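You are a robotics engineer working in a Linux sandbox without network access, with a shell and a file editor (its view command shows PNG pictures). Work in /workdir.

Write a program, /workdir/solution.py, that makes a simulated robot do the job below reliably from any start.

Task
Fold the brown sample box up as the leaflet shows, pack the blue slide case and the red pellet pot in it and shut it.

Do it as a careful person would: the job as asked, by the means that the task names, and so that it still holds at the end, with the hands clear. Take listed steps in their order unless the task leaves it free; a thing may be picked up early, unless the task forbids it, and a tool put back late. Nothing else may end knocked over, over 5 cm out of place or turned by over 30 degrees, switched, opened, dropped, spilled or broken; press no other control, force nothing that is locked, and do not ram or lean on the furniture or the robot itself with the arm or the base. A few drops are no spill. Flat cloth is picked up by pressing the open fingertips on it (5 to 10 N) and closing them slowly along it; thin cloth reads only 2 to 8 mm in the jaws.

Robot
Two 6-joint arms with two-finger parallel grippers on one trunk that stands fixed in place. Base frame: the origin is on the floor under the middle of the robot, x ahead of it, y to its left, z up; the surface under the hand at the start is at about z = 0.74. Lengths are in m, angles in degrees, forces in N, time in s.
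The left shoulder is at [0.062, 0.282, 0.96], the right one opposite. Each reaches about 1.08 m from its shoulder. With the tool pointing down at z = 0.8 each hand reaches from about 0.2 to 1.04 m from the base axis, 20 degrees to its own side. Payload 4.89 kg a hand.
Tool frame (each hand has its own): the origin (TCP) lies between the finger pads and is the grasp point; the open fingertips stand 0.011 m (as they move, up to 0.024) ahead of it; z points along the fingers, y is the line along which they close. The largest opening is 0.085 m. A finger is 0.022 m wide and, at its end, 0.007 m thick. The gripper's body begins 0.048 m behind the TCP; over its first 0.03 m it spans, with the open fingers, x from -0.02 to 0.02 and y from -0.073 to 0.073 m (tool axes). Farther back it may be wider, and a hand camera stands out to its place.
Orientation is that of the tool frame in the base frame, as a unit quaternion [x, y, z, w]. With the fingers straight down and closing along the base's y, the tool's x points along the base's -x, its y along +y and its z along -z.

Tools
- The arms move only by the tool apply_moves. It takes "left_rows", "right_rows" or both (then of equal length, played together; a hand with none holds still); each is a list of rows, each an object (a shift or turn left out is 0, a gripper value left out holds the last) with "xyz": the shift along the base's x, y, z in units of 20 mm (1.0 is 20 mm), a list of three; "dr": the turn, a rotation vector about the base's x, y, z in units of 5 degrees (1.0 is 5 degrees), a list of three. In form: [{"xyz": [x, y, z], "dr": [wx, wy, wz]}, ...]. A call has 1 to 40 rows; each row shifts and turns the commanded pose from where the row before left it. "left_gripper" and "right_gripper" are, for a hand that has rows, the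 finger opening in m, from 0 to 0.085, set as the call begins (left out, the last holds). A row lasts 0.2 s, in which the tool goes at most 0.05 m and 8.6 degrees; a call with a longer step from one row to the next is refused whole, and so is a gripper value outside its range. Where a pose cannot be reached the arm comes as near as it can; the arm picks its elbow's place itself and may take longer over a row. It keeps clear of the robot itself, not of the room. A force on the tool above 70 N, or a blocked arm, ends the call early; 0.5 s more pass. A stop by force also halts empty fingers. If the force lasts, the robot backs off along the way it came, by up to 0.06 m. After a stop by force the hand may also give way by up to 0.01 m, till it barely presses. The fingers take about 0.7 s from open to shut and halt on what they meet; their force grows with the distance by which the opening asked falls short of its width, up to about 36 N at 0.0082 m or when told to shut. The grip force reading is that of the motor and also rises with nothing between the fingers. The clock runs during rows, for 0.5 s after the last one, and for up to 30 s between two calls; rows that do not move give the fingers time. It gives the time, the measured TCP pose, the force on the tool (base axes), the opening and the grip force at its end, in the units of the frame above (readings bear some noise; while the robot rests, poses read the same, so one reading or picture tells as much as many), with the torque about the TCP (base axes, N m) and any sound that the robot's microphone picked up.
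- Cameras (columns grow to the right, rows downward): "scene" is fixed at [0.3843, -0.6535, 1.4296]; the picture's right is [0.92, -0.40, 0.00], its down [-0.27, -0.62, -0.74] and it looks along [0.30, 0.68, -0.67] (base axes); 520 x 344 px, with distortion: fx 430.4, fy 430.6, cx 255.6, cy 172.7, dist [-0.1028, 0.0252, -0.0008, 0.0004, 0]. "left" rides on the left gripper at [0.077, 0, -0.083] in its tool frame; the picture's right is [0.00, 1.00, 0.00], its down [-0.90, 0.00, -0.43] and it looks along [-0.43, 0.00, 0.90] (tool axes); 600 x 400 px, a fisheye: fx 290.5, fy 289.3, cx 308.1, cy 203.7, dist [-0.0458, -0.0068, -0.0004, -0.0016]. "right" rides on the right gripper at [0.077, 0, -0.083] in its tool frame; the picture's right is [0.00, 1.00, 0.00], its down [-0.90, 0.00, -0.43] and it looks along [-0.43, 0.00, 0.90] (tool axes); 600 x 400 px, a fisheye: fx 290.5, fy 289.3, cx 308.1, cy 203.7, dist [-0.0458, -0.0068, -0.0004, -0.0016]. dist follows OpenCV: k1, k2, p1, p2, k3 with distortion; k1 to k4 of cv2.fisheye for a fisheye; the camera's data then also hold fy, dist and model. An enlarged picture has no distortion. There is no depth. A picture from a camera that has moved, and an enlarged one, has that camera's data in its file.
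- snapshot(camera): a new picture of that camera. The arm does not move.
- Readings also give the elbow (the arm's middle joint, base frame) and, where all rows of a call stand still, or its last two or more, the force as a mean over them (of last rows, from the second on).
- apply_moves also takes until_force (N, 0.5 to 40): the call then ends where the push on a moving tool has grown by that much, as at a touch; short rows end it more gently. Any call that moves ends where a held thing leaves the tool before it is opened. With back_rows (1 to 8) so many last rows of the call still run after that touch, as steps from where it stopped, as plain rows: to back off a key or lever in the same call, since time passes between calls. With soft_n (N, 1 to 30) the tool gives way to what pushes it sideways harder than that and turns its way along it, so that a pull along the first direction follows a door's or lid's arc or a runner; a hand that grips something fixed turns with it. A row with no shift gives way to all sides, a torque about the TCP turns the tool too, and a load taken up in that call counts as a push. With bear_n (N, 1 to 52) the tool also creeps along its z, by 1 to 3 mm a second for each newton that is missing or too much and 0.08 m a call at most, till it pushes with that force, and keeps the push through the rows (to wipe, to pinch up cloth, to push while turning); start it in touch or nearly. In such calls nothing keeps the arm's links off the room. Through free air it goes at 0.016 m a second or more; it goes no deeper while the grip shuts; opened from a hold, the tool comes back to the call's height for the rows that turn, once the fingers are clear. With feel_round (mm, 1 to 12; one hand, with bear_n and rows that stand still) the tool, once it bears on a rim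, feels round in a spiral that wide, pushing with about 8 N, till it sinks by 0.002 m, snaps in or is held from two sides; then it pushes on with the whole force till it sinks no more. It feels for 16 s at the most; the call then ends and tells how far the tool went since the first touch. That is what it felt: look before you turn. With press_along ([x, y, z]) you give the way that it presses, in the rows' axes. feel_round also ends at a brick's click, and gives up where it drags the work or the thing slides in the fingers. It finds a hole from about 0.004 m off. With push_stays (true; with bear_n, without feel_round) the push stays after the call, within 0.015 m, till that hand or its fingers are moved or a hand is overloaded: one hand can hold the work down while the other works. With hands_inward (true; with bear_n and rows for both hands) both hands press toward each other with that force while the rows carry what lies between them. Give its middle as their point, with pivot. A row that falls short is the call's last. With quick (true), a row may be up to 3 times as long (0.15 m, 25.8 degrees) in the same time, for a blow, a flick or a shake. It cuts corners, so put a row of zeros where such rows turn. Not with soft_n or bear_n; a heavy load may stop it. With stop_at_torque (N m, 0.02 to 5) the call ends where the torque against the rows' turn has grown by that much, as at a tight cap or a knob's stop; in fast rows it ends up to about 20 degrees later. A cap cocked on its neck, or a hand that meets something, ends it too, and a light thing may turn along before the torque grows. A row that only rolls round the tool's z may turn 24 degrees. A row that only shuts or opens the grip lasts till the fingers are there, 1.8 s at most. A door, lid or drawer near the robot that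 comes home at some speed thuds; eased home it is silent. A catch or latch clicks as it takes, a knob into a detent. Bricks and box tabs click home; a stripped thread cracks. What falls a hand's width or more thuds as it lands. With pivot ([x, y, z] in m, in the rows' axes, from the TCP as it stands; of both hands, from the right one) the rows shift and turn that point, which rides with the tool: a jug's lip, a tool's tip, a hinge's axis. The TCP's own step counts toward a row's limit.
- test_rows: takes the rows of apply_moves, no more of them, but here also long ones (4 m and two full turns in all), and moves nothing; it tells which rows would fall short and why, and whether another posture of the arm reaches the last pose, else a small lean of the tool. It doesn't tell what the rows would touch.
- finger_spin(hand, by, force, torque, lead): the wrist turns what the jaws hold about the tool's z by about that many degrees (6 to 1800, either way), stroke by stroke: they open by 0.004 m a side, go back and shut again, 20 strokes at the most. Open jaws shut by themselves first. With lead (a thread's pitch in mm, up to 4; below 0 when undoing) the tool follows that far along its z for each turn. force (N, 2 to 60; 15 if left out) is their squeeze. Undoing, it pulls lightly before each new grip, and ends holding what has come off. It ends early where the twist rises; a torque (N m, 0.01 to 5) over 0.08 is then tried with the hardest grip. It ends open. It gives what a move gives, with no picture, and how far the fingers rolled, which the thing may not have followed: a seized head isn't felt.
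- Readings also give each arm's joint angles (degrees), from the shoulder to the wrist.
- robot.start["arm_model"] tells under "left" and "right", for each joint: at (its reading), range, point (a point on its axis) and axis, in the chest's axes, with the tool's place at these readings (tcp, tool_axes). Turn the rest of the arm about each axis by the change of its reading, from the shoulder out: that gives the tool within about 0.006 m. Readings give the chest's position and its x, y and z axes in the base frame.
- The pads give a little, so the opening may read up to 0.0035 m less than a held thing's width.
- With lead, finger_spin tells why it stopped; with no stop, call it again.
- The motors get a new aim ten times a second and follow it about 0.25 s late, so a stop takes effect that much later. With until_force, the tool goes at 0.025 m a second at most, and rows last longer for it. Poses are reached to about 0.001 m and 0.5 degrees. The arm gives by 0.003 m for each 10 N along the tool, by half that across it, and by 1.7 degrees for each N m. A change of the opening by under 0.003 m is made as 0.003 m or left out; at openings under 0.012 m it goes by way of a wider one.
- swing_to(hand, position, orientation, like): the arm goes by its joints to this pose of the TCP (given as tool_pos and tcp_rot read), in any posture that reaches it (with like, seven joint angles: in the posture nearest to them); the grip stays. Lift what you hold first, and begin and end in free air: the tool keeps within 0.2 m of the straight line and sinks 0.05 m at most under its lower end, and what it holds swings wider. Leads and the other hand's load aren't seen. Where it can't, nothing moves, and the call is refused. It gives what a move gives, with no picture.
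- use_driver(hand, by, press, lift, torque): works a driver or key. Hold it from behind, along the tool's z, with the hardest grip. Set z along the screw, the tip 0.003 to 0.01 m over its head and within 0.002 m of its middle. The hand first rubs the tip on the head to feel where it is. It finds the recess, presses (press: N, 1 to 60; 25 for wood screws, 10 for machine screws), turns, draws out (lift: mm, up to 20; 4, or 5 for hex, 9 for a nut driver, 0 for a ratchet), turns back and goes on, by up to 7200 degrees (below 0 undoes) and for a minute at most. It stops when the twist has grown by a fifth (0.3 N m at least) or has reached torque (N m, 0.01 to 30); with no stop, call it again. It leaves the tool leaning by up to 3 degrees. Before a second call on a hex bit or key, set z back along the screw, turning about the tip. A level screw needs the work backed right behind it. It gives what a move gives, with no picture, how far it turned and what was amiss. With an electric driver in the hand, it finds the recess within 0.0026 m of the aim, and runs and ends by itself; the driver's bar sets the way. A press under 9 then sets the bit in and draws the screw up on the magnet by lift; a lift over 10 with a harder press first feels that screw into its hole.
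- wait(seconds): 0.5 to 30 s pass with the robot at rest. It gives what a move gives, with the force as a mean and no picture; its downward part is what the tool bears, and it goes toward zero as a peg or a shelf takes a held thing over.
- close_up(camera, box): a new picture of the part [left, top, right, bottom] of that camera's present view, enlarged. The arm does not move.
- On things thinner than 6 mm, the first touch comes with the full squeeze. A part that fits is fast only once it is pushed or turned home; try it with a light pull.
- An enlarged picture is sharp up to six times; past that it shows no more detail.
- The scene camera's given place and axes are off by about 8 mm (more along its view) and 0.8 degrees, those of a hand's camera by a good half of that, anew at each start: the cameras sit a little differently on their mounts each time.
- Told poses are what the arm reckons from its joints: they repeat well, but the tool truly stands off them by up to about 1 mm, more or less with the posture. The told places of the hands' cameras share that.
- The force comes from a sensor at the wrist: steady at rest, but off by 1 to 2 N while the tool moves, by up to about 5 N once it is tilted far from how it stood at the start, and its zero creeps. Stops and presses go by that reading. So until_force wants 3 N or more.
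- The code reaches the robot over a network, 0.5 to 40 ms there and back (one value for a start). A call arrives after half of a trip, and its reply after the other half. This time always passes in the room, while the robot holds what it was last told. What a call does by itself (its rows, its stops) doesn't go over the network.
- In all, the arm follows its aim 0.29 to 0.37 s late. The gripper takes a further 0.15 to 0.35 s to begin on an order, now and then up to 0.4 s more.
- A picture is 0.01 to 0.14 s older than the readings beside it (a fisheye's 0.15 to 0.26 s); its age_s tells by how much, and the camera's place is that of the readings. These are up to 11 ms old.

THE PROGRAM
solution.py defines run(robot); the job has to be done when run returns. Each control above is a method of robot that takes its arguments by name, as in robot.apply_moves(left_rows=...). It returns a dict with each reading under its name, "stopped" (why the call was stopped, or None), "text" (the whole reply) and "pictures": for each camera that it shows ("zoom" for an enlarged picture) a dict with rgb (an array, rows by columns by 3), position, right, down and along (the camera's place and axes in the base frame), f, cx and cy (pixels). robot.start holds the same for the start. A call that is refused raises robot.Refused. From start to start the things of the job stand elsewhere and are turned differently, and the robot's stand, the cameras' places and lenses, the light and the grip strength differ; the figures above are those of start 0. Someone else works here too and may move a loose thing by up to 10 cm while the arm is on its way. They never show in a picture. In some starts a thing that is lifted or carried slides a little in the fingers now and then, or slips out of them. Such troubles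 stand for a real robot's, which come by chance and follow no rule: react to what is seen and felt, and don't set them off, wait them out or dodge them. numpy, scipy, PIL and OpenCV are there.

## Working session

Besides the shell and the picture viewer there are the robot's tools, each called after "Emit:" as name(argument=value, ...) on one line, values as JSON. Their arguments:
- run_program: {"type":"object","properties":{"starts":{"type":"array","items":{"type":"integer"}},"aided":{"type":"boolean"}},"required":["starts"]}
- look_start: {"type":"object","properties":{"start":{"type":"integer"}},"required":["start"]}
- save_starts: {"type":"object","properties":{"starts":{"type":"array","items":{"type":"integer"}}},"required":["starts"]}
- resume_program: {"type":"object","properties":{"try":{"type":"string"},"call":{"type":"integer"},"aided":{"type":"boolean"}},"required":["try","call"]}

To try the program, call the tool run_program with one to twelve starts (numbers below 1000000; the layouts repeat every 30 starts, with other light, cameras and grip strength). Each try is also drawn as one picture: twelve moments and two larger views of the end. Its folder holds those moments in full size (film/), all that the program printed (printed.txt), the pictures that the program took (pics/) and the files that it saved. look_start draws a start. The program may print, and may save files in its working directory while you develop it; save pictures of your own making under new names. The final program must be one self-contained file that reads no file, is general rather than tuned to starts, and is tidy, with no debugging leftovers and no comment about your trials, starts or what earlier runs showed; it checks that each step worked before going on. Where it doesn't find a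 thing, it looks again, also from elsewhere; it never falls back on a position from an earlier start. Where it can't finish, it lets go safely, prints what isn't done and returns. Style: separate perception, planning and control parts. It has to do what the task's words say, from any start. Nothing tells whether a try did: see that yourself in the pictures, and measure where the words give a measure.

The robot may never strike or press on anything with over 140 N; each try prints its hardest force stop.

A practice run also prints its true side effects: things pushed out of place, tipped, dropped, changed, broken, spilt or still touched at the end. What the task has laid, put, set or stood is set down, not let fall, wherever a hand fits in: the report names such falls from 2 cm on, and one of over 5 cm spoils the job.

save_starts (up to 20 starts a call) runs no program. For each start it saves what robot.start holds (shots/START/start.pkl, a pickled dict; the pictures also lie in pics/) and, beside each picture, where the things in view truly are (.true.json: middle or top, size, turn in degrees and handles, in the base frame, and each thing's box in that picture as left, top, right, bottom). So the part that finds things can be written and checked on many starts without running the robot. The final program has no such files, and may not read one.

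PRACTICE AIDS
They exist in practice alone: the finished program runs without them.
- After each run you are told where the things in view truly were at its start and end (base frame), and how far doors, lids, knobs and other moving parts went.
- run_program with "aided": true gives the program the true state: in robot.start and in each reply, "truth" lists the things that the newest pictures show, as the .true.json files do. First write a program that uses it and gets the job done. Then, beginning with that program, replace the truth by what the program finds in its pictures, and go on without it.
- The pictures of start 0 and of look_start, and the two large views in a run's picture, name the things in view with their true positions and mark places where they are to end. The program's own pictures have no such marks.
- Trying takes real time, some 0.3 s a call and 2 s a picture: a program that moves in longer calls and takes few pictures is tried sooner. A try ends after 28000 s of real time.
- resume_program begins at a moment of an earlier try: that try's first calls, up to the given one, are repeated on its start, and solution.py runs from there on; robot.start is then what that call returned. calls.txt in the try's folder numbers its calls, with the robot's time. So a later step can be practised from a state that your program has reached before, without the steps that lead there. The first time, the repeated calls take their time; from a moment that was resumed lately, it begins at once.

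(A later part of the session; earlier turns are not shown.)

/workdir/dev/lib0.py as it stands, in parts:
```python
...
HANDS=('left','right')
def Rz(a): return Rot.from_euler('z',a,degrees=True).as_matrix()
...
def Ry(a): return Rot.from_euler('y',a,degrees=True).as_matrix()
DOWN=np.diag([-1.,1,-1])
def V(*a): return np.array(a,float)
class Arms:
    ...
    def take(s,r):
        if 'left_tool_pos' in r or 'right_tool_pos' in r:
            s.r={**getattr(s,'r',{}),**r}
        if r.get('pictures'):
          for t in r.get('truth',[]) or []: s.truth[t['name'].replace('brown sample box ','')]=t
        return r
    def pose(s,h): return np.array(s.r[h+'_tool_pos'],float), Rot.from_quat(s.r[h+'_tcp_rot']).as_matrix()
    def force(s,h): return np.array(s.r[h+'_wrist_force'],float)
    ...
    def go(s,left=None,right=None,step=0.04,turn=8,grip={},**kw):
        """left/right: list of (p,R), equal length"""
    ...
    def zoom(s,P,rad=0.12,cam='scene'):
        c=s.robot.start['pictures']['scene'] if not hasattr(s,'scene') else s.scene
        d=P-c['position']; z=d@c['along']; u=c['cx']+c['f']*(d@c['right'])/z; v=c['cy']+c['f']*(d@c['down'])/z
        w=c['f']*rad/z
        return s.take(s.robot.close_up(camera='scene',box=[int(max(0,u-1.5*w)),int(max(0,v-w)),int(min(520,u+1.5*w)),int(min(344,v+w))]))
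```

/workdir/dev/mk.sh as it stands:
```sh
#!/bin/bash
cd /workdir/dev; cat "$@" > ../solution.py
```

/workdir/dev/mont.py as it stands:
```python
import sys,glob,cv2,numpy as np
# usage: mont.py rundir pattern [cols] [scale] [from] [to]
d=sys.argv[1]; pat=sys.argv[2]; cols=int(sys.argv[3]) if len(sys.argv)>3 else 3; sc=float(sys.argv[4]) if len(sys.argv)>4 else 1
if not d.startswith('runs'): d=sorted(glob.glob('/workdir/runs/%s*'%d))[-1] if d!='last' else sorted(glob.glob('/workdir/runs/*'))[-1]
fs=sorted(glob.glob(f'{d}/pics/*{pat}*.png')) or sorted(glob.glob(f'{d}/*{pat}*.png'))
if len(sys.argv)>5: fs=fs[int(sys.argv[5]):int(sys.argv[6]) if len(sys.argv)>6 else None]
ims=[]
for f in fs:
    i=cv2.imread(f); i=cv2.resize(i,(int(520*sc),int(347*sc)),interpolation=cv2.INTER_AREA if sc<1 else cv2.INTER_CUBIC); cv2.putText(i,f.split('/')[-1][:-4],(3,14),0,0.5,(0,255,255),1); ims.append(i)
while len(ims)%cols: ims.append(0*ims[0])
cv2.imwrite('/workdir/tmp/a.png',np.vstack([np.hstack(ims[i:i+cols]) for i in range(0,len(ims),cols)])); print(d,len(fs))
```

View /workdir/tmp/a.png

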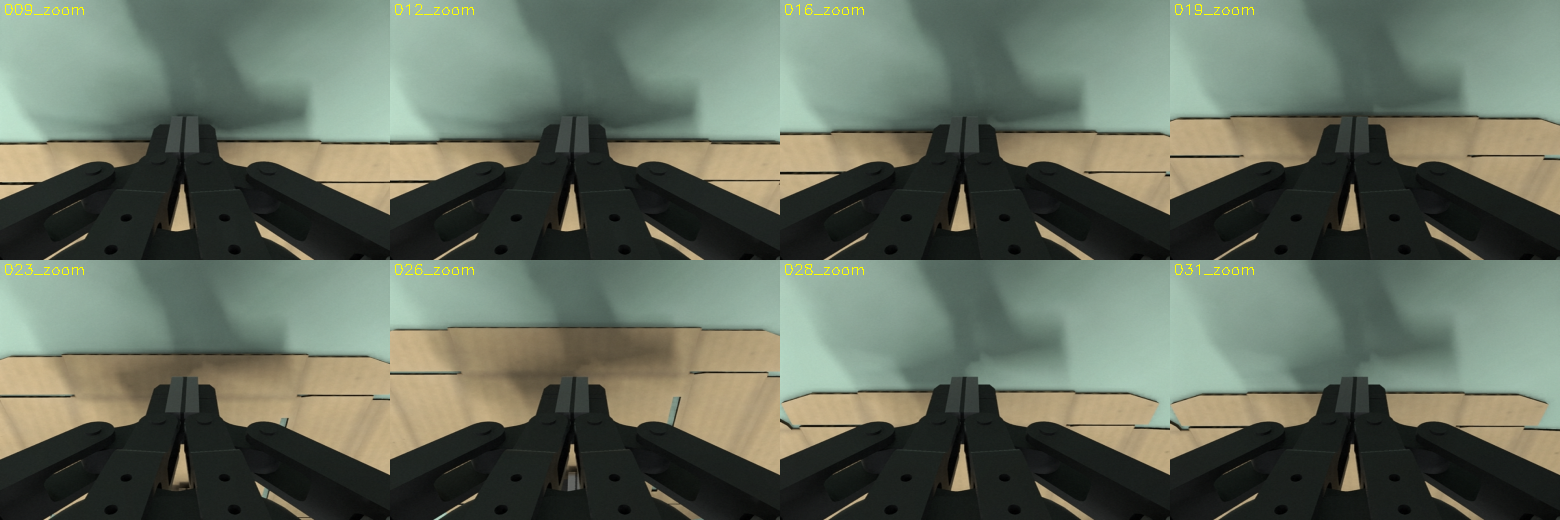

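```bash
cd /workdir; cat >> dev/lib0.py <<'EOF'
TIP=0.0233
def tip(P,R,t=TIP): return (P-R[:,2]*t,R)
class Dev(Arms):
    def setbox(s):
        b=s.truth['brown sample box']; s.C=V(*b['centre'][:2],0.74); s.B=Rz(b['yaw'])
    def W(s,x,y,z): return s.C+s.B@V(x,y,z)
    def rep(s,tag='',hands=HANDS):
        print(tag,*['%s tip%s F%s'%(h[0],np.round((s.pose(h)[0]+s.pose(h)[1][:,2]*TIP-s.C)@s.B*1e3,1),np.round(s.force(h)@s.B,1)) for h in hands])
    def ang(s,cam,box=None):
        r=s.take(s.robot.close_up(camera=cam,box=box) if box else s.robot.snapshot(camera=cam))
        print('     ',{t['name'][17:]:t['now'] for t in r.get('truth',[]) if abs(t.get('now',0))>0.5},[(t['centre'],t['yaw'],t['tilt']) for t in r.get('truth',[]) if t['name']=='brown sample box'])
EOF
cat > dev/e1.py <<'EOF'
def run(robot):
    A=Dev(robot); A.setbox(); W=A.W; B=A.B
    RL=B@Ry(-25)@Rz(0)@DOWN
    RR=B@Ry(0)@Rz(180)@DOWN
    r=A.go(left=tip(W(-0.03,0,0.10),RL),right=tip(W(0.15,0,0.10),RR),grip={'left':0,'right':0})
    A.go(left=tip(W(-0.03,0,0.015),RL),right=tip(W(0.15,0,0.012),RR))
    A.go(left=tip(W(-0.03,0,0.000),RL),right=tip(W(0.15,0,-0.0015),RR),step=0.004); A.rep('down')
    A.go(right=tip(W(0.142,0,-0.0015),RR),step=0.003); A.rep('in')
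    p0=W(0.142,0,-0.001); L=0.0415
    def arc(th): t=np.radians(th); return tip(p0+B@V(L*(np.cos(t)-1),0,L*np.sin(t)),RR)
    A.go(right=[arc(t) for t in (3,6,10,15,20,25)],step=0.004); A.rep('arc')
    A.ang('right')
    p,R=A.cmd['right']
    A.go(right=(p+B@V(0.02,0,0),R),step=0.01); A.rep('away'); A.ang('right')
    # variant B: pad face on the left side
    A.go(left=tip(W(-0.03,0,0.08),RL),right=tip(W(0.16,0,0.08),RR))
    RR=B@Ry(25)@Rz(180)@DOWN; RL=B@Rz(90)@DOWN
    A.go(left=tip(W(-0.15,0,0.08),RL),right=tip(W(0.03,0,0.08),RR),grip={'left':0.06})
    A.go(left=tip(W(-0.15,0,0.08),RL)); print(A.r['left_gripper_width'])
EOF
dev/mk.sh lib0.py e1.py
```

```text
(no output)
```

Emit:
run_program(starts=[1], aided=true)

```text
start 1: the program ran to its end; ended at 15 s after 11 calls; force stops 0; side effects: none; picture: runs/008_start1/film.png
truly, at the start (base frame, m): brown sample box middle [0.472, 0.139, 0.741], turned -105.0 degrees; blue slide case middle [0.569, -0.28, 0.753], turned -143.0 degrees; brown sample box inside top [0.473, 0.139, 0.743], turned -105.0 degrees; red pellet pot middle [0.528, -0.217, 0.753], turned -157.0 degrees; grey sample tray middle [0.548, -0.247, 0.744], turned -147.0 degrees; brown sample box left back ear middle [0.584, 0.225, 0.741], turned to 0.0 degrees (shut 90.0, open 0.0); brown sample box left side middle [0.501, 0.247, 0.741], turned to 0.0 degrees (shut 90.0, open 0.0); brown sample box left lid wing middle [0.664, 0.193, 0.741], turned to 0.0 degrees (shut 90.0, open 0.0); yellow lens cloth middle [0.63, -0.482, 0.762], its own corners [[0.596, -0.401, 0.741], [0.587, -0.474, 0.758], [0.646, -0.615, 0.741], [0.599, -0.498, 0.768]], 18% lying open; brown sample box back wall middle [0.556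, 0.116, 0.741], turned to -0.0 degrees (shut 90.0, open 0.0); brown sample box lid middle [0.635, 0.095, 0.741], turned to -0.0 degrees (shut 90.0, open 0.0); brown sample box left front ear middle [0.415, 0.27, 0.741], turned to -0.0 degrees (shut 90.0, open 0.0); brown sample box front wall middle [0.387, 0.162, 0.741], turned to -0.0 degrees (shut 90.0, open 0.0); brown sample box lid flap middle [0.71, 0.075, 0.741], turned to 0.0 degrees (shut 90.0, open 0.0); brown sample box wall top middle [0.364, 0.168, 0.741], turned to -0.0 degrees (shut 90.0, open 0.0); brown sample box right back ear middle [0.526, 0.009, 0.741], turned to 0.0 degrees (shut 90.0, open 0.0)
truly, at the end (base frame, m): brown sample box middle [0.472, 0.14, 0.742], turned -105.0 degrees; blue slide case middle [0.569, -0.28, 0.753], turned -143.0 degrees; brown sample box inside top [0.474, 0.139, 0.743], turned -105.0 degrees; red pellet pot middle [0.528, -0.217, 0.753], turned -157.0 degrees; brown sample box left side middle [0.501, 0.248, 0.742], turned to 0.0 degrees (shut 90.0, open 0.0); brown sample box right side middle [0.443, 0.031, 0.742], turned to 0.3 degrees (shut 90.0, open 0.0); brown sample box front wall middle [0.388, 0.162, 0.742], turned to 0.0 degrees (shut 90.0, open 0.0); brown sample box back wall middle [0.556, 0.117, 0.742], turned to 0.0 degrees (shut 90.0, open 0.0); brown sample box left back ear middle [0.585, 0.225, 0.742], turned to 0.0 degrees (shut 90.0, open 0.0); brown sample box left front ear middle [0.415, 0.271, 0.742], turned to 0.0 degrees (shut 90.0, open 0.0); brown sample box right back ear middle [0.526, 0.009, 0.742], turned to 0.0 degrees (shut 90.0, open 0.0); brown sample box right front ear middle [0.357, 0.055, 0.742], turned to 0.0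 degrees (shut 90.0, open 0.0); brown sample box wall top middle [0.365, 0.169, 0.742], turned to -0.0 degrees (shut 90.0, open 0.0); brown sample box inner wall middle [0.342, 0.175, 0.742], turned to -0.0 degrees (shut 90.0, open 0.0); brown sample box lid middle [0.635, 0.095, 0.742], turned to -0.0 degrees (shut 90.0, open 0.0); brown sample box left lid wing middle [0.664, 0.193, 0.742], turned to 0.0 degrees (shut 90.0, open 0.0)
truly, parts that move: brown sample box left back ear turns from 90 (shut) to 0 (open) degrees: 0 at the start, 0 to 0 on the way, 0 at the end; brown sample box left side turns from 90 (shut) to 0 (open) degrees: 0 at the start, 0 to 0 on the way, 0 at the end; brown sample box left lid wing turns from 90 (shut) to 0 (open) degrees: 0 at the start, 0 to 0 on the way, 0 at the end; brown sample box back wall turns from 90 (shut) to 0 (open) degrees: -0 at the start, -0 to -0 on the way, 0 at the end; brown sample box lid turns from 90 (shut) to 0 (open) degrees: -0 at the start, -0 to -0 on the way, -0 at the end; brown sample box left front ear turns from 90 (shut) to 0 (open) degrees: -0 at the start, -0 to -0 on the way, 0 at the end; brown sample box front wall turns from 90 (shut) to 0 (open) degrees: -0 at the start, -0 to -0 on the way, 0 at the end; brown sample box lid flap turns from 90 (shut) to 0 (open) degrees: 0 at the start, 0 to 0 on the way, 0 at the end
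down l tip[-30.2   0.    7.5] F[ 0.5 -4.7 22.2] r tip[149.4  -0.7   0.2] F[0.4 0.  3.9]
in l tip[-30.3   0.1   7.5] F[-0.1 -4.8 22.1] r tip[144.1  -0.9   0.2] F[9.3 0.4 4.3]
arc l tip[-30.7   0.4   7.5] F[-1.2 -4.4 22.6] r tip[137.   -0.3  17.4] F[0.3 0.2 0.2]
      {} [([0.472, 0.14, 0.741], -105.0, 0)]
away l tip[-30.7   0.4   7.5] F[-1.5 -4.3 22.3] r tip[157.5  -1.   17.6] F[-0.2  0.   0.2]
      {} [([0.472, 0.14, 0.741], -105.0, 0)]
0.0608
```

```bash
cd /workdir; cat > dev/e1.py <<'EOF'
def run(robot):
    A=Dev(robot); A.setbox(); W=A.W; B=A.B
    RL=B@Ry(-25)@Rz(0)@DOWN
    RR=B@Ry(0)@Rz(180)@DOWN
    r=A.go(left=tip(W(-0.03,0,0.10),RL),right=tip(W(0.15,0,0.10),RR),grip={'left':0,'right':0})
    A.go(left=tip(W(-0.03,0,0.015),RL),right=tip(W(0.15,0,0.012),RR)); A.rep('free')
    A.go(left=tip(W(-0.03,0,-0.004),RL),right=tip(W(0.15,0,-0.001),RR),step=0.004); A.rep('down')
    A.go(right=tip(W(0.140,0,-0.001),RR),step=0.003); A.rep('in')
    p0=W(0.140,0,-0.001); L=0.0415
    def arc(th): t=np.radians(th); return tip(p0+B@V(L*(np.cos(t)-1),0,L*np.sin(t)),RR)
    for t in (2,4,6,8,10,13,16,20):
        A.go(right=arc(t),step=0.004); A.rep('arc %d'%t,['right']); A.ang('right',[158,140,458,340])
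    p,R=A.cmd['right']
    A.go(right=(p+B@V(0.02,0,0),R),step=0.01); A.rep('away'); A.ang('right')
    # variant B: pad face on the left side
    A.go(left=tip(W(-0.03,0,0.08),RL),right=tip(W(0.16,0,0.08),RR))
    RR=B@Ry(25)@Rz(180)@DOWN; RL=B@Ry(-8)@Rz(90)@DOWN
    A.go(left=tip(W(-0.15,0,0.08),RL),right=tip(W(0.06,0,0.08),RR),grip={'left':0.085})
    sg=np.sign(RL[:,1]@B@V(-1,0,0))
    def pad(P): return (P-RL[:,2]*0.011-RL[:,1]*sg*0.0425,RL)
    def rp(tag):
        p,R=A.pose('left'); print(tag,np.round((p+R[:,2]*0.011+R[:,1]*sg*0.0425-A.C)@B*1e3,1),np.round(A.force('left')@B,1),A.r['left_gripper_width'],A.r['left_gripper_force'])
    A.go(left=pad(W(-0.14,0,0.01)),right=tip(W(0.06,0,0.015),RR)); rp('free')
    A.go(right=tip(W(0.06,0,-0.004),RR),step=0.004)
    for z in (0.002,0.001,0,-0.001):
        A.go(left=pad(W(-0.14,0,z)),step=0.004); rp('down')
    for x in (-0.134,-0.132,-0.130):
        A.go(left=pad(W(x,0,-0.0005)),step=0.004); rp('in')
    p0=W(-0.130,0,-0.0005)
    def arc(th): t=np.radians(th); return pad(p0+B@V(-L*(np.cos(t)-1),0,L*np.sin(t)))
    for t in (2,4,6,8,10,13,16,20,30,45):
        A.go(left=arc(t),step=0.004); rp('arc %d'%t); A.ang('left',[8,140,308,340] if sg<0 else [300,140,600,340])
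    p,R=A.cmd['left']
    A.go(left=(p+B@V(-0.02,0,0),R),step=0.01); rp('away'); A.ang('left')
EOF
dev/mk.sh lib0.py e1.py
```

```text
(no output)
```

Emit:
run_program(starts=[1], aided=true)

```text
start 1: the program ran to its end; ended at 40 s after 55 calls; force stops 0; side effects: sample box is still touched; picture: runs/009_start1/film.png
truly, at the start (base frame, m): brown sample box middle [0.472, 0.139, 0.741], turned -105.0 degrees; blue slide case middle [0.569, -0.28, 0.753], turned -143.0 degrees; brown sample box inside top [0.473, 0.139, 0.743], turned -105.0 degrees; red pellet pot middle [0.528, -0.217, 0.753], turned -157.0 degrees; grey sample tray middle [0.548, -0.247, 0.744], turned -147.0 degrees; brown sample box left back ear middle [0.584, 0.225, 0.741], turned to 0.0 degrees (shut 90.0, open 0.0); brown sample box left side middle [0.501, 0.247, 0.741], turned to 0.0 degrees (shut 90.0, open 0.0); brown sample box left lid wing middle [0.664, 0.193, 0.741], turned to 0.0 degrees (shut 90.0, open 0.0); yellow lens cloth middle [0.63, -0.482, 0.762], its own corners [[0.596, -0.401, 0.741], [0.587, -0.474, 0.758], [0.646, -0.615, 0.741], [0.599, -0.498, 0.768]], 18% lying open; brown sample box back wall middle [0.556, 0.116, 0.741], turned to -0.0 degrees (shut 90.0, open 0.0); brown sample box lid middle [0.635, 0.095, 0.741], turned to -0.0 degrees (shut 90.0, open 0.0); brown sample box left front ear middle [0.415, 0.27, 0.741], turned to -0.0 degrees (shut 90.0, open 0.0); brown sample box front wall middle [0.387, 0.162, 0.741], turned to -0.0 degrees (shut 90.0, open 0.0); brown sample box lid flap middle [0.71, 0.075, 0.741], turned to 0.0 degrees (shut 90.0, open 0.0); brown sample box wall top middle [0.364, 0.168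, 0.741], turned to -0.0 degrees (shut 90.0, open 0.0); brown sample box right back ear middle [0.526, 0.009, 0.741], turned to 0.0 degrees (shut 90.0, open 0.0)
truly, at the end (base frame, m): brown sample box middle [0.473, 0.14, 0.741], turned -105.0 degrees; blue slide case middle [0.569, -0.28, 0.753], turned -143.0 degrees; brown sample box inside top [0.475, 0.139, 0.743], turned -105.0 degrees; red pellet pot middle [0.528, -0.217, 0.753], turned -157.0 degrees; brown sample box left side middle [0.502, 0.247, 0.747], turned to 14.7 degrees (shut 90.0, open 0.0); brown sample box right side middle [0.443, 0.032, 0.741], turned to 0.0 degrees (shut 90.0, open 0.0); brown sample box left front ear middle [0.416, 0.271, 0.747], turned to -0.0 degrees (shut 90.0, open 0.0); brown sample box left back ear middle [0.586, 0.224, 0.747], turned to 0.0 degrees (shut 90.0, open 0.0); brown sample box right front ear middle [0.358, 0.055, 0.742], turned to 0.0 degrees (shut 90.0, open 0.0); brown sample box right back ear middle [0.527, 0.009, 0.742], turned to 0.0 degrees (shut 90.0, open 0.0); brown sample box front wall middle [0.389, 0.163, 0.742], turned to 0.0 degrees (shut 90.0, open 0.0); brown sample box back wall middle [0.557, 0.117, 0.741], turned to 0.0 degrees (shut 90.0, open 0.0); brown sample box wall top middle [0.366, 0.169, 0.742], turned to -0.0 degrees (shut 90.0, open 0.0); brown sample box inner wall middle [0.343, 0.175, 0.742], turned to -0.0 degrees (shut 90.0, open 0.0); brown sample box right lid wing middle [0.612, -0.004, 0.741], turned to 0.0 degrees (shut 90.0, open 0.0); brown sample box left lid wing middle [0.666, 0.193, 0.742], turned to 0.0 degrees (shut 90.0, open 0.0)
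truly, parts that move: brown sample box left back ear turns from 90 (shut) to 0 (open) degrees: 0 at the start, 0 to 0 on the way, 0 at the end; brown sample box left side turns from 90 (shut) to 0 (open) degrees: 0 at the start, 0 to 30.2 on the way, 14.7 at the end; brown sample box left lid wing turns from 90 (shut) to 0 (open) degrees: 0 at the start, 0 to 0 on the way, 0 at the end; brown sample box back wall turns from 90 (shut) to 0 (open) degrees: -0 at the start, -0 to -0 on the way, 0 at the end; brown sample box lid turns from 90 (shut) to 0 (open) degrees: -0 at the start, -0 to -0 on the way, -0 at the end; brown sample box left front ear turns from 90 (shut) to 0 (open) degrees: -0 at the start, -0 to -0 on the way, -0 at the end; brown sample box front wall turns from 90 (shut) to 0 (open) degrees: -0 at the start, -0 to -0 on the way, 0 at the end; brown sample box lid flap turns from 90 (shut) to 0 (open) degrees: 0 at the start, 0 to 0 on the way, 0 at the end
 side': 2.6} [([0.472, 0.14, 0.741], -105.0, 0)]
arc 8 r tip[143.   -0.2   2.9] F[10.4  2.  -0.9]
      {'right side': 3.8} [([0.472, 0.14, 0.741], -105.0, 0)]
arc 10 r tip[142.8  -0.4   4.8] F[ 9.5  1.7 -1.4]
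      {'right side': 6.3} [([0.472, 0.14, 0.741], -105.0, 0)]
arc 13 r tip[142.6  -0.6   6.2] F[ 9.8  2.  -1.4]
      {'right side': 8.4} [([0.472, 0.14, 0.741], -105.0, 0)]
arc 16 r tip[142.4  -0.9   8.5] F[ 9.9  0.9 -1.3]
      {'right side': 10.5} [([0.472, 0.14, 0.741], -105.0, 0)]
arc 20 r tip[136.5  -0.5  12.8] F[ 0.3 -0.3 -0.1]
      {} [([0.473, 0.14, 0.741], -105.0, 0)]
away l tip[-31.5   0.8   7.6] F[-2.2 -5.9 33.7] r tip[156.9  -0.7  13.7] F[-0.4  0.2 -0.3]
      {} [([0.473, 0.14, 0.741], -105.0, 0)]
free [-140.    -0.7   10.1] [-1.   0.6 -0.4] 0.0848 0.0
down [-139.7   -0.5    2.9] [-0.8  0.2 -0.4] 0.0848 0.0
down [-139.5   -1.     2.1] [-0.9  0.5 -0.3] 0.0848 0.0
down [-139.4   -0.6    0.7] [-1.6 -0.   0. ] 0.0848 0.0
down [-139.2   -0.6    0.5] [-1.5  0.6  1.6] 0.0853 1.1
in [-134.    -1.1    0.4] [-1.3  0.8 -0.3] 0.0848 0.1
in [-133.1   -1.     0.5] [-6.1 -0.6  1.2] 0.0853 1.7
in [-132.9   -0.8    0.7] [-10.9  -1.   -0.3] 0.0853 1.9
arc 2 [-132.8   -0.7    1.9] [-12.1   1.   -0.6] 0.0855 1.8
      {'left side': 2.4} [([0.473, 0.14, 0.741], -105.0, 0)]
arc 4 [-132.7   -0.6    3.6] [-12.2   0.9  -0.3] 0.0855 1.9
      {'left side': 4.2} [([0.473, 0.14, 0.741], -105.0, 0)]
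arc 6 [-132.4   -0.7    4.7] [-11.2   0.3  -0.4] 0.0855 2.0
      {'left side': 5.9} [([0.473, 0.14, 0.741], -105.0, 0)]
arc 8 [-132.1   -0.6    5.7] [-11.2   0.1  -0.8] 0.0855 1.7
      {'left side': 7.6} [([0.473, 0.14, 0.741], -105.0, 0)]
arc 10 [-132.    -0.4    6.9] [-11.6   0.2  -1.3] 0.0855 2.2
      {'left side': 9.4} [([0.473, 0.14, 0.741], -105.0, 0)]
arc 13 [-131.6   -0.6    9.3] [-11.6   0.4  -1.9] 0.0855 2.2
      {'left side': 12.4} [([0.473, 0.14, 0.741], -105.0, 0)]
arc 16 [-131.1   -0.3   11. ] [-10.7   0.8  -2.4] 0.0855 2.5
      {'left side': 15.3} [([0.473, 0.14, 0.741], -105.0, 0)]
arc 20 [-129.9   -0.5   13.9] [-9.9  0.2 -2.5] 0.0853 2.3
      {'left side': 19.5} [([0.473, 0.14, 0.741], -105.0, 0)]
arc 30 [-126.7   -0.2   20.6] [-9.9 -0.8 -0.8] 0.0855 1.8
      {'left side': 30.2} [([0.473, 0.14, 0.741], -105.0, 0)]
arc 45 [-117.1   -0.5   29.2] [-1.1 -0.6  0.4] 0.0848 0.0
      {'left side': 14.7} [([0.473, 0.14, 0.741], -105.0, 0)]
away [-137.7   -1.1   29.8] [0.1 0.1 0. ] 0.0848 0.1
      {'left side': 14.7} [([0.473, 0.14, 0.741], -105.0, 0)]
```

```bash
cd /workdir; head -22 $(ls -d runs/* | tail -1)/printed.txt; python3 dev/mont.py last zoom 5 0.6
```

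```text
free l tip[-30.    0.1  15. ] F[-2.2  0.2 -0.3] r tip[149.1  -0.4  12.8] F[ 0.3 -0.   0.6]
down l tip[-30.2   0.1   7.4] F[ 1.1 -7.4 34.3] r tip[149.6  -0.3   0.2] F[-0.1 -1.2  2.5]
in l tip[-30.8   0.4   7.4] F[-0.6 -6.6 33.7] r tip[143.7  -0.6   0.4] F[13.5 -0.1  5.5]
arc 2 r tip[143.6  -0.6   0.4] F[10.8  1.8  1.7]
      {} [([0.472, 0.14, 0.741], -105.0, 0)]
arc 4 r tip[143.5  -0.6   0.5] F[10.1  1.9 -0.2]
      {} [([0.472, 0.14, 0.741], -105.0, 0)]
arc 6 r tip[143.3  -0.5   1.9] F[10.8  2.3 -0.7]
      {'right side': 2.6} [([0.472, 0.14, 0.741], -105.0, 0)]
arc 8 r tip[143.   -0.2   2.9] F[10.4  2.  -0.9]
      {'right side': 3.8} [([0.472, 0.14, 0.741], -105.0, 0)]
arc 10 r tip[142.8  -0.4   4.8] F[ 9.5  1.7 -1.4]
      {'right side': 6.3} [([0.472, 0.14, 0.741], -105.0, 0)]
arc 13 r tip[142.6  -0.6   6.2] F[ 9.8  2.  -1.4]
      {'right side': 8.4} [([0.472, 0.14, 0.741], -105.0, 0)]
arc 16 r tip[142.4  -0.9   8.5] F[ 9.9  0.9 -1.3]
      {'right side': 10.5} [([0.472, 0.14, 0.741], -105.0, 0)]
arc 20 r tip[136.5  -0.5  12.8] F[ 0.3 -0.3 -0.1]
      {} [([0.473, 0.14, 0.741], -105.0, 0)]
away l tip[-31.5   0.8   7.6] F[-2.2 -5.9 33.7] r tip[156.9  -0.7  13.7] F[-0.4  0.2 -0.3]
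      {} [([0.473, 0.14, 0.741], -105.0, 0)]
free [-140.    -0.7   10.1] [-1.   0.6 -0.4] 0.0848 0.0
/workdir/runs/009_start1 18
```

View /workdir/tmp/a.png

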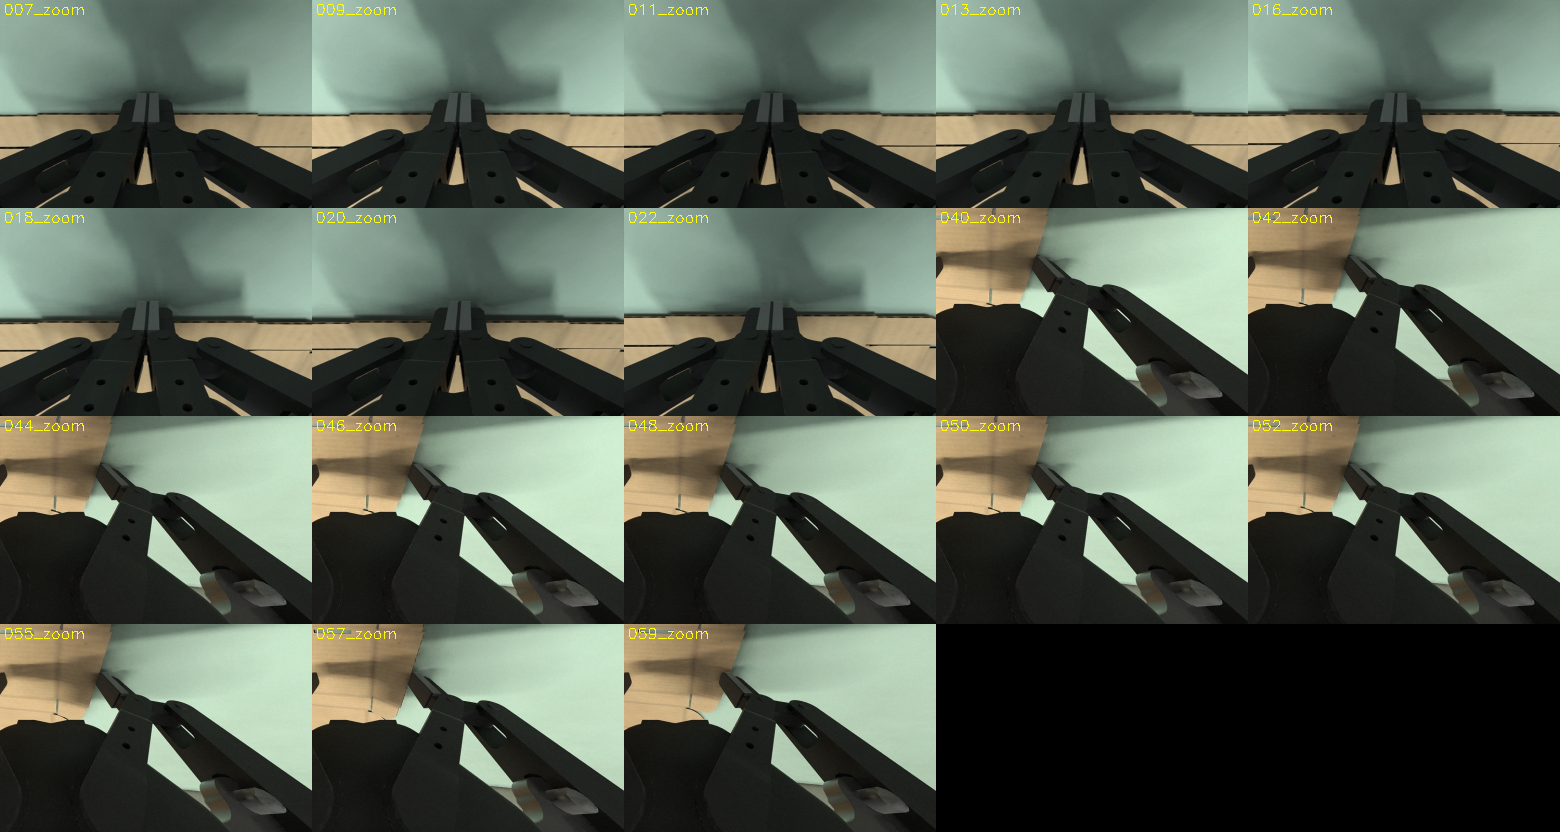

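```bash
cd /workdir; cat > dev/cam.py <<'EOF'
import numpy as np, cv2, json, pickle
def project(c,P):
    d=np.asarray(P,float)-np.array(c['position'])
    x=d@np.array(c['right']);y=d@np.array(c['down']);z=d@np.array(c['along'])
    m=c.get('model'); fy=c.get('fy',c['f'])
    if m=='fisheye':
        r=np.hypot(x,y)+1e-12; t=np.arctan2(r,z); k=c['dist']; t2=t*t
        s=t*(1+t2*(k[0]+t2*(k[1]+t2*(k[2]+t2*k[3]))))/r; ok=t<1.1
        a,b=x*s,y*s
    else:
        ok=z>0.01; z=np.where(ok,z,1); a,b=x/z,y/z
        if m=='radial':
            k1,k2,p1,p2,k3=c['dist']; r2=a*a+b*b; g=1+r2*(k1+r2*(k2+r2*k3)); ok&=r2<1
            a,b=a*g+2*p1*a*b+p2*(r2+2*a*a),b*g+p1*(r2+2*b*b)+2*p2*a*b
    return c['cx']+c['f']*a,c['cy']+fy*b,ok
def top(c,xr=(0.15,1.1),yr=(-0.7,0.8),S=300,z=0.742):
    X,Y=np.meshgrid(np.arange(xr[1],xr[0],-1/S),np.arange(yr[1],yr[0],-1/S),indexing='ij')
    u,v,ok=project(c,np.stack([X,Y,0*X+z],-1))
    h,w=c['rgb'].shape[:2]; ok&=(u>0)&(v>0)&(u<w-1)&(v<h-1)
    return cv2.remap(c['rgb'],u.astype('f'),v.astype('f'),cv2.INTER_LINEAR)*ok[...,None],ok
EOF
cat > tmp/t.py <<'EOF'
import sys; sys.path.insert(0,'dev')
from cam import *
ims=[]
for i in range(20):
    d=pickle.load(open(f'shots/{i}/start.pkl','rb'))['pictures']
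    L,lo=top(d['left'],S=260); R,ro=top(d['right'],S=260); Sx,so=top(d['scene'],S=260)
    mid=(0.8-(d['left']['position'][1]+d['right']['position'][1])/2)*260
    o=np.where((np.arange(L.shape[1])<mid)[None,:,None],L,R)
    o=np.where(((o.max(2)<55)&so)[...,None],Sx,o).astype('uint8')[:,:,::-1].copy()
    for x in (0.3,0.5,0.8): cv2.line(o,(0,int((1.1-x)*260)),(400,int((1.1-x)*260)),(255,255,255),1)
    for y in (0,0.4,-0.4): cv2.line(o,(int((0.8-y)*260),0),(int((0.8-y)*260),400),(255,255,255),1)
    cv2.putText(o,str(i),(5,20),0,0.7,(0,255,255),2); ims.append(o)
cv2.imwrite('tmp/a.png',np.vstack([np.hstack(ims[i:i+4]) for i in range(0,20,4)]))
EOF
python3 tmp/t.py
```

```text
(no output)
```

View /workdir/tmp/a.png

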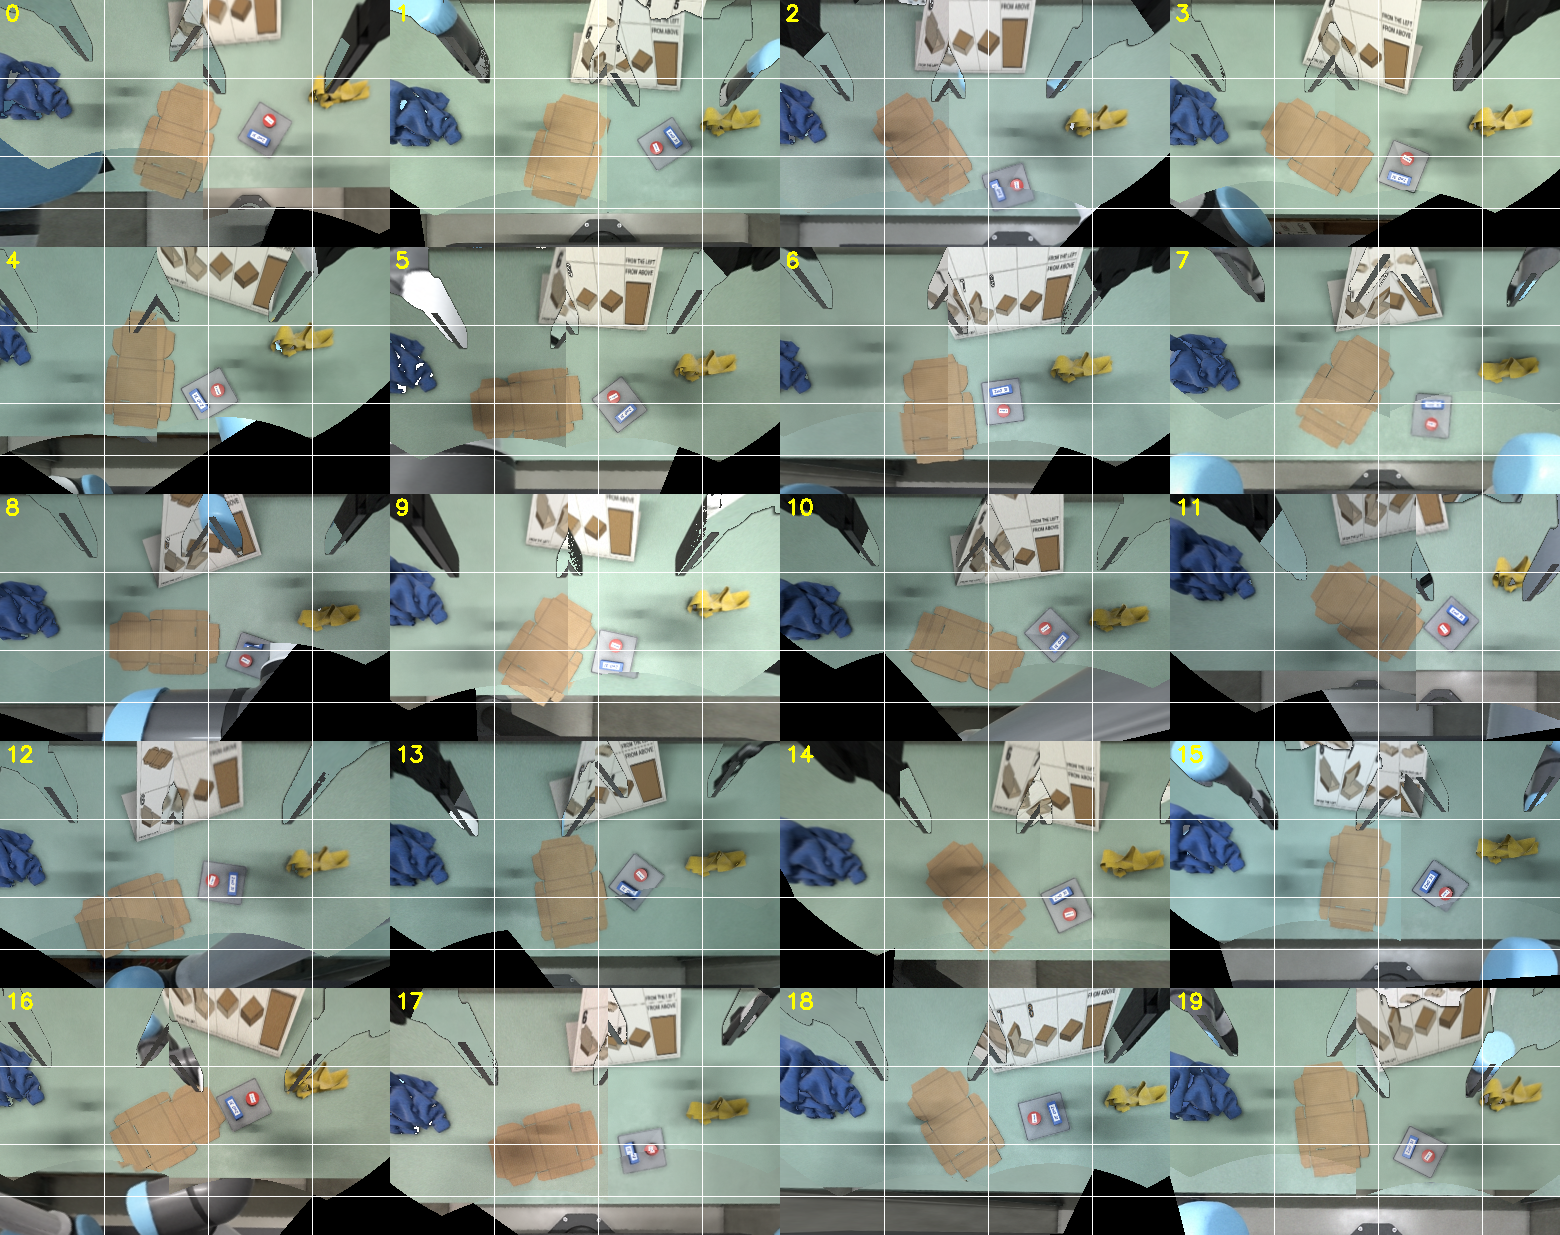

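```bash
cd /workdir; cat >> dev/lib0.py <<'EOF'
def reach(w): return 0.0238-0.05715*(1-np.sqrt(1-(w/2/0.05715-0.106)**2))
def frame(z,x):
    z=z/np.linalg.norm(z); x=x-z*(x@z); x=x/np.linalg.norm(x); return np.stack([x,np.cross(z,x),z],1)
class Hinge:
    def __init__(s,H,u,n,L): s.H,s.u,s.n,s.L=H,u,n,L
    def d(s,th): t=np.radians(th); return np.cos(t)*s.u+np.sin(t)*s.n
    def at(s,r,th,t=0): return s.H+r*s.d(th)+t*s.d(th+90)
    def pad(s,P,psi,w,cam):
        "tool pose with the outer finger's pad edge at P; finger pointing back along psi"
        R=frame(-s.d(psi),cam); return (P+s.d(psi)*reach(w)+s.d(psi+90)*w/2,R)
FLAT={'left side':(-.1122,0),'right side':(.1122,0),'front wall':(0,-.087),'back wall':(0,.0872),'lid':(0,.1693),'lid flap':(0,.2469),'left lid wing':(-.102,.1719),'right lid wing':(.102,.1719),'inner wall':(0,-.1346),'wall top':(0,-.1112),'left back ear':(-.112,.0865),'right back ear':(.112,.0865),'left front ear':(-.112,-.0888),'right front ear':(.112,-.0888)}
PIV={'left side':(-.0915,0),'right side':(.0915,0),'front wall':(0,-.0665),'back wall':(0,.0665)}
def truthfit(s,flat=True):
    b=s.truth['brown sample box']; a=[(0,0)]; w=[b['centre'][:2]]
    for k,v in s.truth.items():
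        if flat and k in FLAT: a.append(FLAT[k]); w.append(v['centre'][:2])
        if k in PIV: a.append(PIV[k]); w.append(v['pivot'][:2])
    a=np.array(a)@[1,1j]; w=np.array(w)@[1,1j]
    r=((w-w.mean())*np.conj(a-a.mean())).sum(); r/=abs(r); c=w.mean()-r*a.mean()
    s.C=V(c.real,c.imag,0.74); s.B=Rz(np.degrees(np.angle(r))); print('box',s.C,np.degrees(np.angle(r)))
Dev.setbox=truthfit
EOF
cat > dev/e1.py <<'EOF'
def run(robot):
    A=Dev(robot); A.setbox(); W=A.W; B=A.B
    X,Y,Z=B.T
    RR=B@Ry(25)@Rz(180)@DOWN
    h=Hinge(W(-0.0915,0,0.0015),-X,Z,0.0415); w=0.055
    def P(p,psi=82): return h.pad(p,psi,w,-Y)
    def rp(tag):
        p,R=A.pose('left'); sg=np.sign(R[:,1]@h.u); ww=A.r['left_gripper_width']; print(tag,np.round((p+R[:,2]*reach(ww)+R[:,1]*sg*ww/2-A.C)@B*1e3,1),np.round(A.force('left')@B,1),ww,A.r['left_gripper_force'])
    A.go(left=P(W(-0.14,0,0.08)),right=tip(W(0.05,0,0.08),RR),grip={'left':w,'right':0})
    A.go(left=P(W(-0.14,0,0.01)),right=tip(W(0.05,0,0.015),RR)); rp('free')
    A.go(left=P(W(-0.14,0,-0.0005)),right=tip(W(0.05,0,-0.003),RR),step=0.004); rp('down')
    A.go(left=P(h.at(h.L-0.003,0,-0.002)),step=0.004); rp('in')
    A.go(left=[P(h.at(h.L-0.003,t,-0.002)) for t in range(5,36,5)],step=0.004); rp('35'); A.ang('left')
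    A.go(left=P(h.at(h.L+0.012,25,-0.002)),step=0.01); rp('off'); A.ang('left')
    A.go(left=[P(W(-0.142,0,0.002),65),P(W(-0.130,0,0.002),65)],step=0.01); rp('under')
    def push(th):
        psi=min(82,max(65,th+5))
        # pad touches the wall's edge, 10 mm above the finger's end
        return P(h.at(h.L,th,-0.0015)-h.d(psi)*0.010,psi) if th<psi else P(h.at(h.L-0.010,th,-0.0015),psi)
    prev=20
    for th in (45,60,90,90,105,105,115,130):
        A.go(left=[push(t) for t in np.linspace(prev,th,8)],step=0.006); rp('push %d'%th); A.ang('left')
        if th==prev+30 and th==105: robot.wait(seconds=10); A.go(left=A.cmd['left']); rp('waited')
        prev=th-30
        A.go(left=[push(t) for t in np.linspace(th,prev,4)],step=0.006); rp('back'); A.ang('left')
    robot.wait(seconds=20); A.ang('left')
EOF
dev/mk.sh lib0.py e1.py
```

```text
(no output)
```

Emit:
run_program(starts=[1], aided=true)

```text
start 1: the program ran to its end; ended at 76 s after 45 calls; force stops 0; side effects: sample box is still touched; picture: runs/010_start1/film.png
truly, at the start (base frame, m): brown sample box middle [0.472, 0.139, 0.741], turned -105.0 degrees; blue slide case middle [0.569, -0.28, 0.753], turned -143.0 degrees; brown sample box inside top [0.473, 0.139, 0.743], turned -105.0 degrees; red pellet pot middle [0.528, -0.217, 0.753], turned -157.0 degrees; grey sample tray middle [0.548, -0.247, 0.744], turned -147.0 degrees; brown sample box left back ear middle [0.584, 0.225, 0.741], turned to 0.0 degrees (shut 90.0, open 0.0); brown sample box left side middle [0.501, 0.247, 0.741], turned to 0.0 degrees (shut 90.0, open 0.0); brown sample box left lid wing middle [0.664, 0.193, 0.741], turned to 0.0 degrees (shut 90.0, open 0.0); yellow lens cloth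 middle [0.63, -0.482, 0.762], its own corners [[0.596, -0.401, 0.741], [0.587, -0.474, 0.758], [0.646, -0.615, 0.741], [0.599, -0.498, 0.768]], 18% lying open; brown sample box back wall middle [0.556, 0.116, 0.741], turned to -0.0 degrees (shut 90.0, open 0.0); brown sample box lid middle [0.635, 0.095, 0.741], turned to -0.0 degrees (shut 90.0, open 0.0); brown sample box left front ear middle [0.415, 0.27, 0.741], turned to -0.0 degrees (shut 90.0, open 0.0); brown sample box front wall middle [0.387, 0.162, 0.741], turned to -0.0 degrees (shut 90.0, open 0.0); brown sample box lid flap middle [0.71, 0.075, 0.741], turned to 0.0 degrees (shut 90.0, open 0.0); brown sample box wall top middle [0.364, 0.168, 0.741], turned to -0.0 degrees (shut 90.0, open 0.0); brown sample box right back ear middle [0.526, 0.009, 0.741], turned to 0.0 degrees (shut 90.0, open 0.0)
truly, at the end (base frame, m): brown sample box middle [0.473, 0.14, 0.741], turned -105.0 degrees; blue slide case middle [0.569, -0.28, 0.753], turned -143.0 degrees; brown sample box inside top [0.474, 0.139, 0.743], turned -105.0 degrees; red pellet pot middle [0.528, -0.217, 0.753], turned -157.0 degrees; brown sample box right side middle [0.444, 0.031, 0.742], turned to 0.0 degrees (shut 90.0, open 0.0); brown sample box left side middle [0.501, 0.248, 0.742], turned to 0.0 degrees (shut 90.0, open 0.0); brown sample box right back ear middle [0.527, 0.009, 0.742], turned to 0.0 degrees (shut 90.0, open 0.0); brown sample box right front ear middle [0.358, 0.054, 0.742], turned to -0.0 degrees (shut 90.0, open 0.0); brown sample box front wall middle [0.388, 0.162, 0.742], turned to 0.0 degrees (shut 90.0, open 0.0); brown sample box back wall middle [0.557, 0.117, 0.741], turned to 0.0 degrees (shut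 90.0, open 0.0); brown sample box left back ear middle [0.585, 0.226, 0.742], turned to 0.0 degrees (shut 90.0, open 0.0); brown sample box left front ear middle [0.415, 0.271, 0.742], turned to 0.0 degrees (shut 90.0, open 0.0); brown sample box wall top middle [0.365, 0.168, 0.742], turned to -0.0 degrees (shut 90.0, open 0.0); brown sample box inner wall middle [0.342, 0.174, 0.742], turned to -0.0 degrees (shut 90.0, open 0.0); brown sample box right lid wing middle [0.612, -0.003, 0.742], turned to 0.0 degrees (shut 90.0, open 0.0); brown sample box lid middle [0.636, 0.096, 0.742], turned to -0.0 degrees (shut 90.0, open 0.0)
truly, parts that move: brown sample box left back ear turns from 90 (shut) to 0 (open) degrees: 0 at the start, 0 to 0 on the way, 0 at the end; brown sample box left side turns from 90 (shut) to 0 (open) degrees: 0 at the start, 0 to 0 on the way, 0 at the end; brown sample box left lid wing turns from 90 (shut) to 0 (open) degrees: 0 at the start, 0 to 0 on the way, -0 at the end; brown sample box back wall turns from 90 (shut) to 0 (open) degrees: -0 at the start, -0 to -0 on the way, 0 at the end; brown sample box lid turns from 90 (shut) to 0 (open) degrees: -0 at the start, -0 to -0 on the way, -0 at the end; brown sample box left front ear turns from 90 (shut) to 0 (open) degrees: -0 at the start, -0 to -0 on the way, 0 at the end; brown sample box front wall turns from 90 (shut) to 0 (open) degrees: -0 at the start, -0 to -0 on the way, 0 at the end; brown sample box lid flap turns from 90 (shut) to 0 (open) degrees: 0 at the start, 0 to 0 on the way, 0 at the end
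box [0.4715 0.139  0.74  ] -105.03202609244374
free [-140.2   -0.2   10.2] [-0.9  0.3 -0.2] 0.0552 0.1
down [-140.5   -0.1    0.9] [ 0.1 -1.6  3.8] 0.0556 0.2
in [-132.1   -0.2    1. ] [-5.5 -1.9  1.5] 0.056 2.9
35 [-123.9   -0.    22.3] [-1.   0.  -0.7] 0.0552 0.1
      {} [([0.472, 0.139, 0.741], -105.0, 0)]
off [-140.5   -0.1   23. ] [-1.5  0.  -0.7] 0.0552 0.1
      {} [([0.472, 0.139, 0.741], -105.0, 0)]
under [-130.9    0.2    3.5] [-3.6  0.9  1.6] 0.0556 0.8
push 45 [-117.8    0.7   21.3] [-1.9  0.7 -0.9] 0.0552 0.1
      {} [([0.472, 0.139, 0.741], -105.0, 0)]
back [-129.     0.6    3.6] [-1.4  0.9  2.2] 0.0556 0.2
      {} [([0.472, 0.139, 0.741], -105.0, 0)]
push 60 [-108.8   -0.    28.3] [-1.3  1.3 -1.3] 0.0552 0.0
      {} [([0.472, 0.139, 0.741], -105.0, 0)]
back [-124.1    0.1   12. ] [-1.4  0.9 -0.5] 0.0552 0.1
      {} [([0.472, 0.139, 0.741], -105.0, 0)]
push 90 [-92.9   0.   33.2] [-1.3  0.3 -0.6] 0.0552 0.0
      {} [([0.472, 0.139, 0.741], -105.0, 0)]
back [-109.5    0.3   27.9] [-0.5 -0.1 -0.2] 0.0552 0.1
      {} [([0.472, 0.139, 0.741], -105.0, 0)]
push 90 [-92.7  -0.   33.7] [-1.5 -0.4 -0.3] 0.0552 0.1
      {} [([0.472, 0.139, 0.741], -105.0, 0)]
back [-108.9    0.3   27.9] [-1.6  0.4 -0.4] 0.0552 0.0
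      {} [([0.472, 0.139, 0.741], -105.0, 0)]
push 105 [-84.8   0.6  32.6] [-1.   0.3 -0.2] 0.0552 0.0
      {} [([0.472, 0.139, 0.741], -105.0, 0)]
back [-101.6    0.2   31. ] [-0.   0.4 -0.6] 0.0552 0.1
      {} [([0.472, 0.14, 0.741], -105.0, 0)]
push 105 [-84.9   0.4  32.4] [-1.1 -0.5 -0.8] 0.0552 0.0
      {} [([0.472, 0.14, 0.741], -105.0, 0)]
waited [-84.9   0.4  32.4] [-1.  -0.4 -0.6] 0.0552 0.0
back [-101.3   -0.1   30.9] [-0.3  0.1 -0.6] 0.0552 0.1
      {} [([0.472, 0.14, 0.741], -105.0, 0)]
push 115 [-79.1   0.6  30.9] [-0.5  0.1  0.2] 0.0552 0.0
      {} [([0.472, 0.14, 0.741], -105.0, 0)]
back [-95.8  -0.1  32.5] [-0.6  0.4 -0.9] 0.0552 0.1
      {} [([0.472, 0.14, 0.741], -105.0, 0)]
push 130 [-72.6  -0.1  26.6] [-0.8 -0.2 -0.9] 0.0552 0.0
      {} [([0.472, 0.14, 0.741], -105.0, 0)]
back [-87.8   0.2  32.7] [ 0.   0.6 -0.4] 0.0552 0.1
      {} [([0.472, 0.14, 0.741], -105.0, 0)]
      {} [([0.473, 0.14, 0.741], -105.0, 0)]
```

```bash
cd /workdir; python3 - <<'EOF'
s=open('dev/e1.py').read()
s=s.replace("""    A.go(left=P(h.at(h.L-0.003,0,-0.002)),step=0.004); rp('in')
    A.go(left=[P(h.at(h.L-0.003,t,-0.002)) for t in range(5,36,5)],step=0.004); rp('35'); A.ang('left')
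""","""    d=0.003
    for i in range(5):
        A.go(left=P(h.at(h.L-d,0,-0.0015)),step=0.004); rp('in %.4f'%d)
        N=A.force('left')@h.u-0.9
        if N>11: break
        d+=(13-N)/4000
    for T in ((4,8),(12,16),(20,24),(28,32,35)):
        A.go(left=[P(h.at(h.L-d,t,-0.0015)) for t in T],step=0.004); rp(str(T)); A.ang('left')
""")
open('dev/e1.py','w').write(s)
EOF
dev/mk.sh lib0.py e1.py
```

```text
(no output)
```

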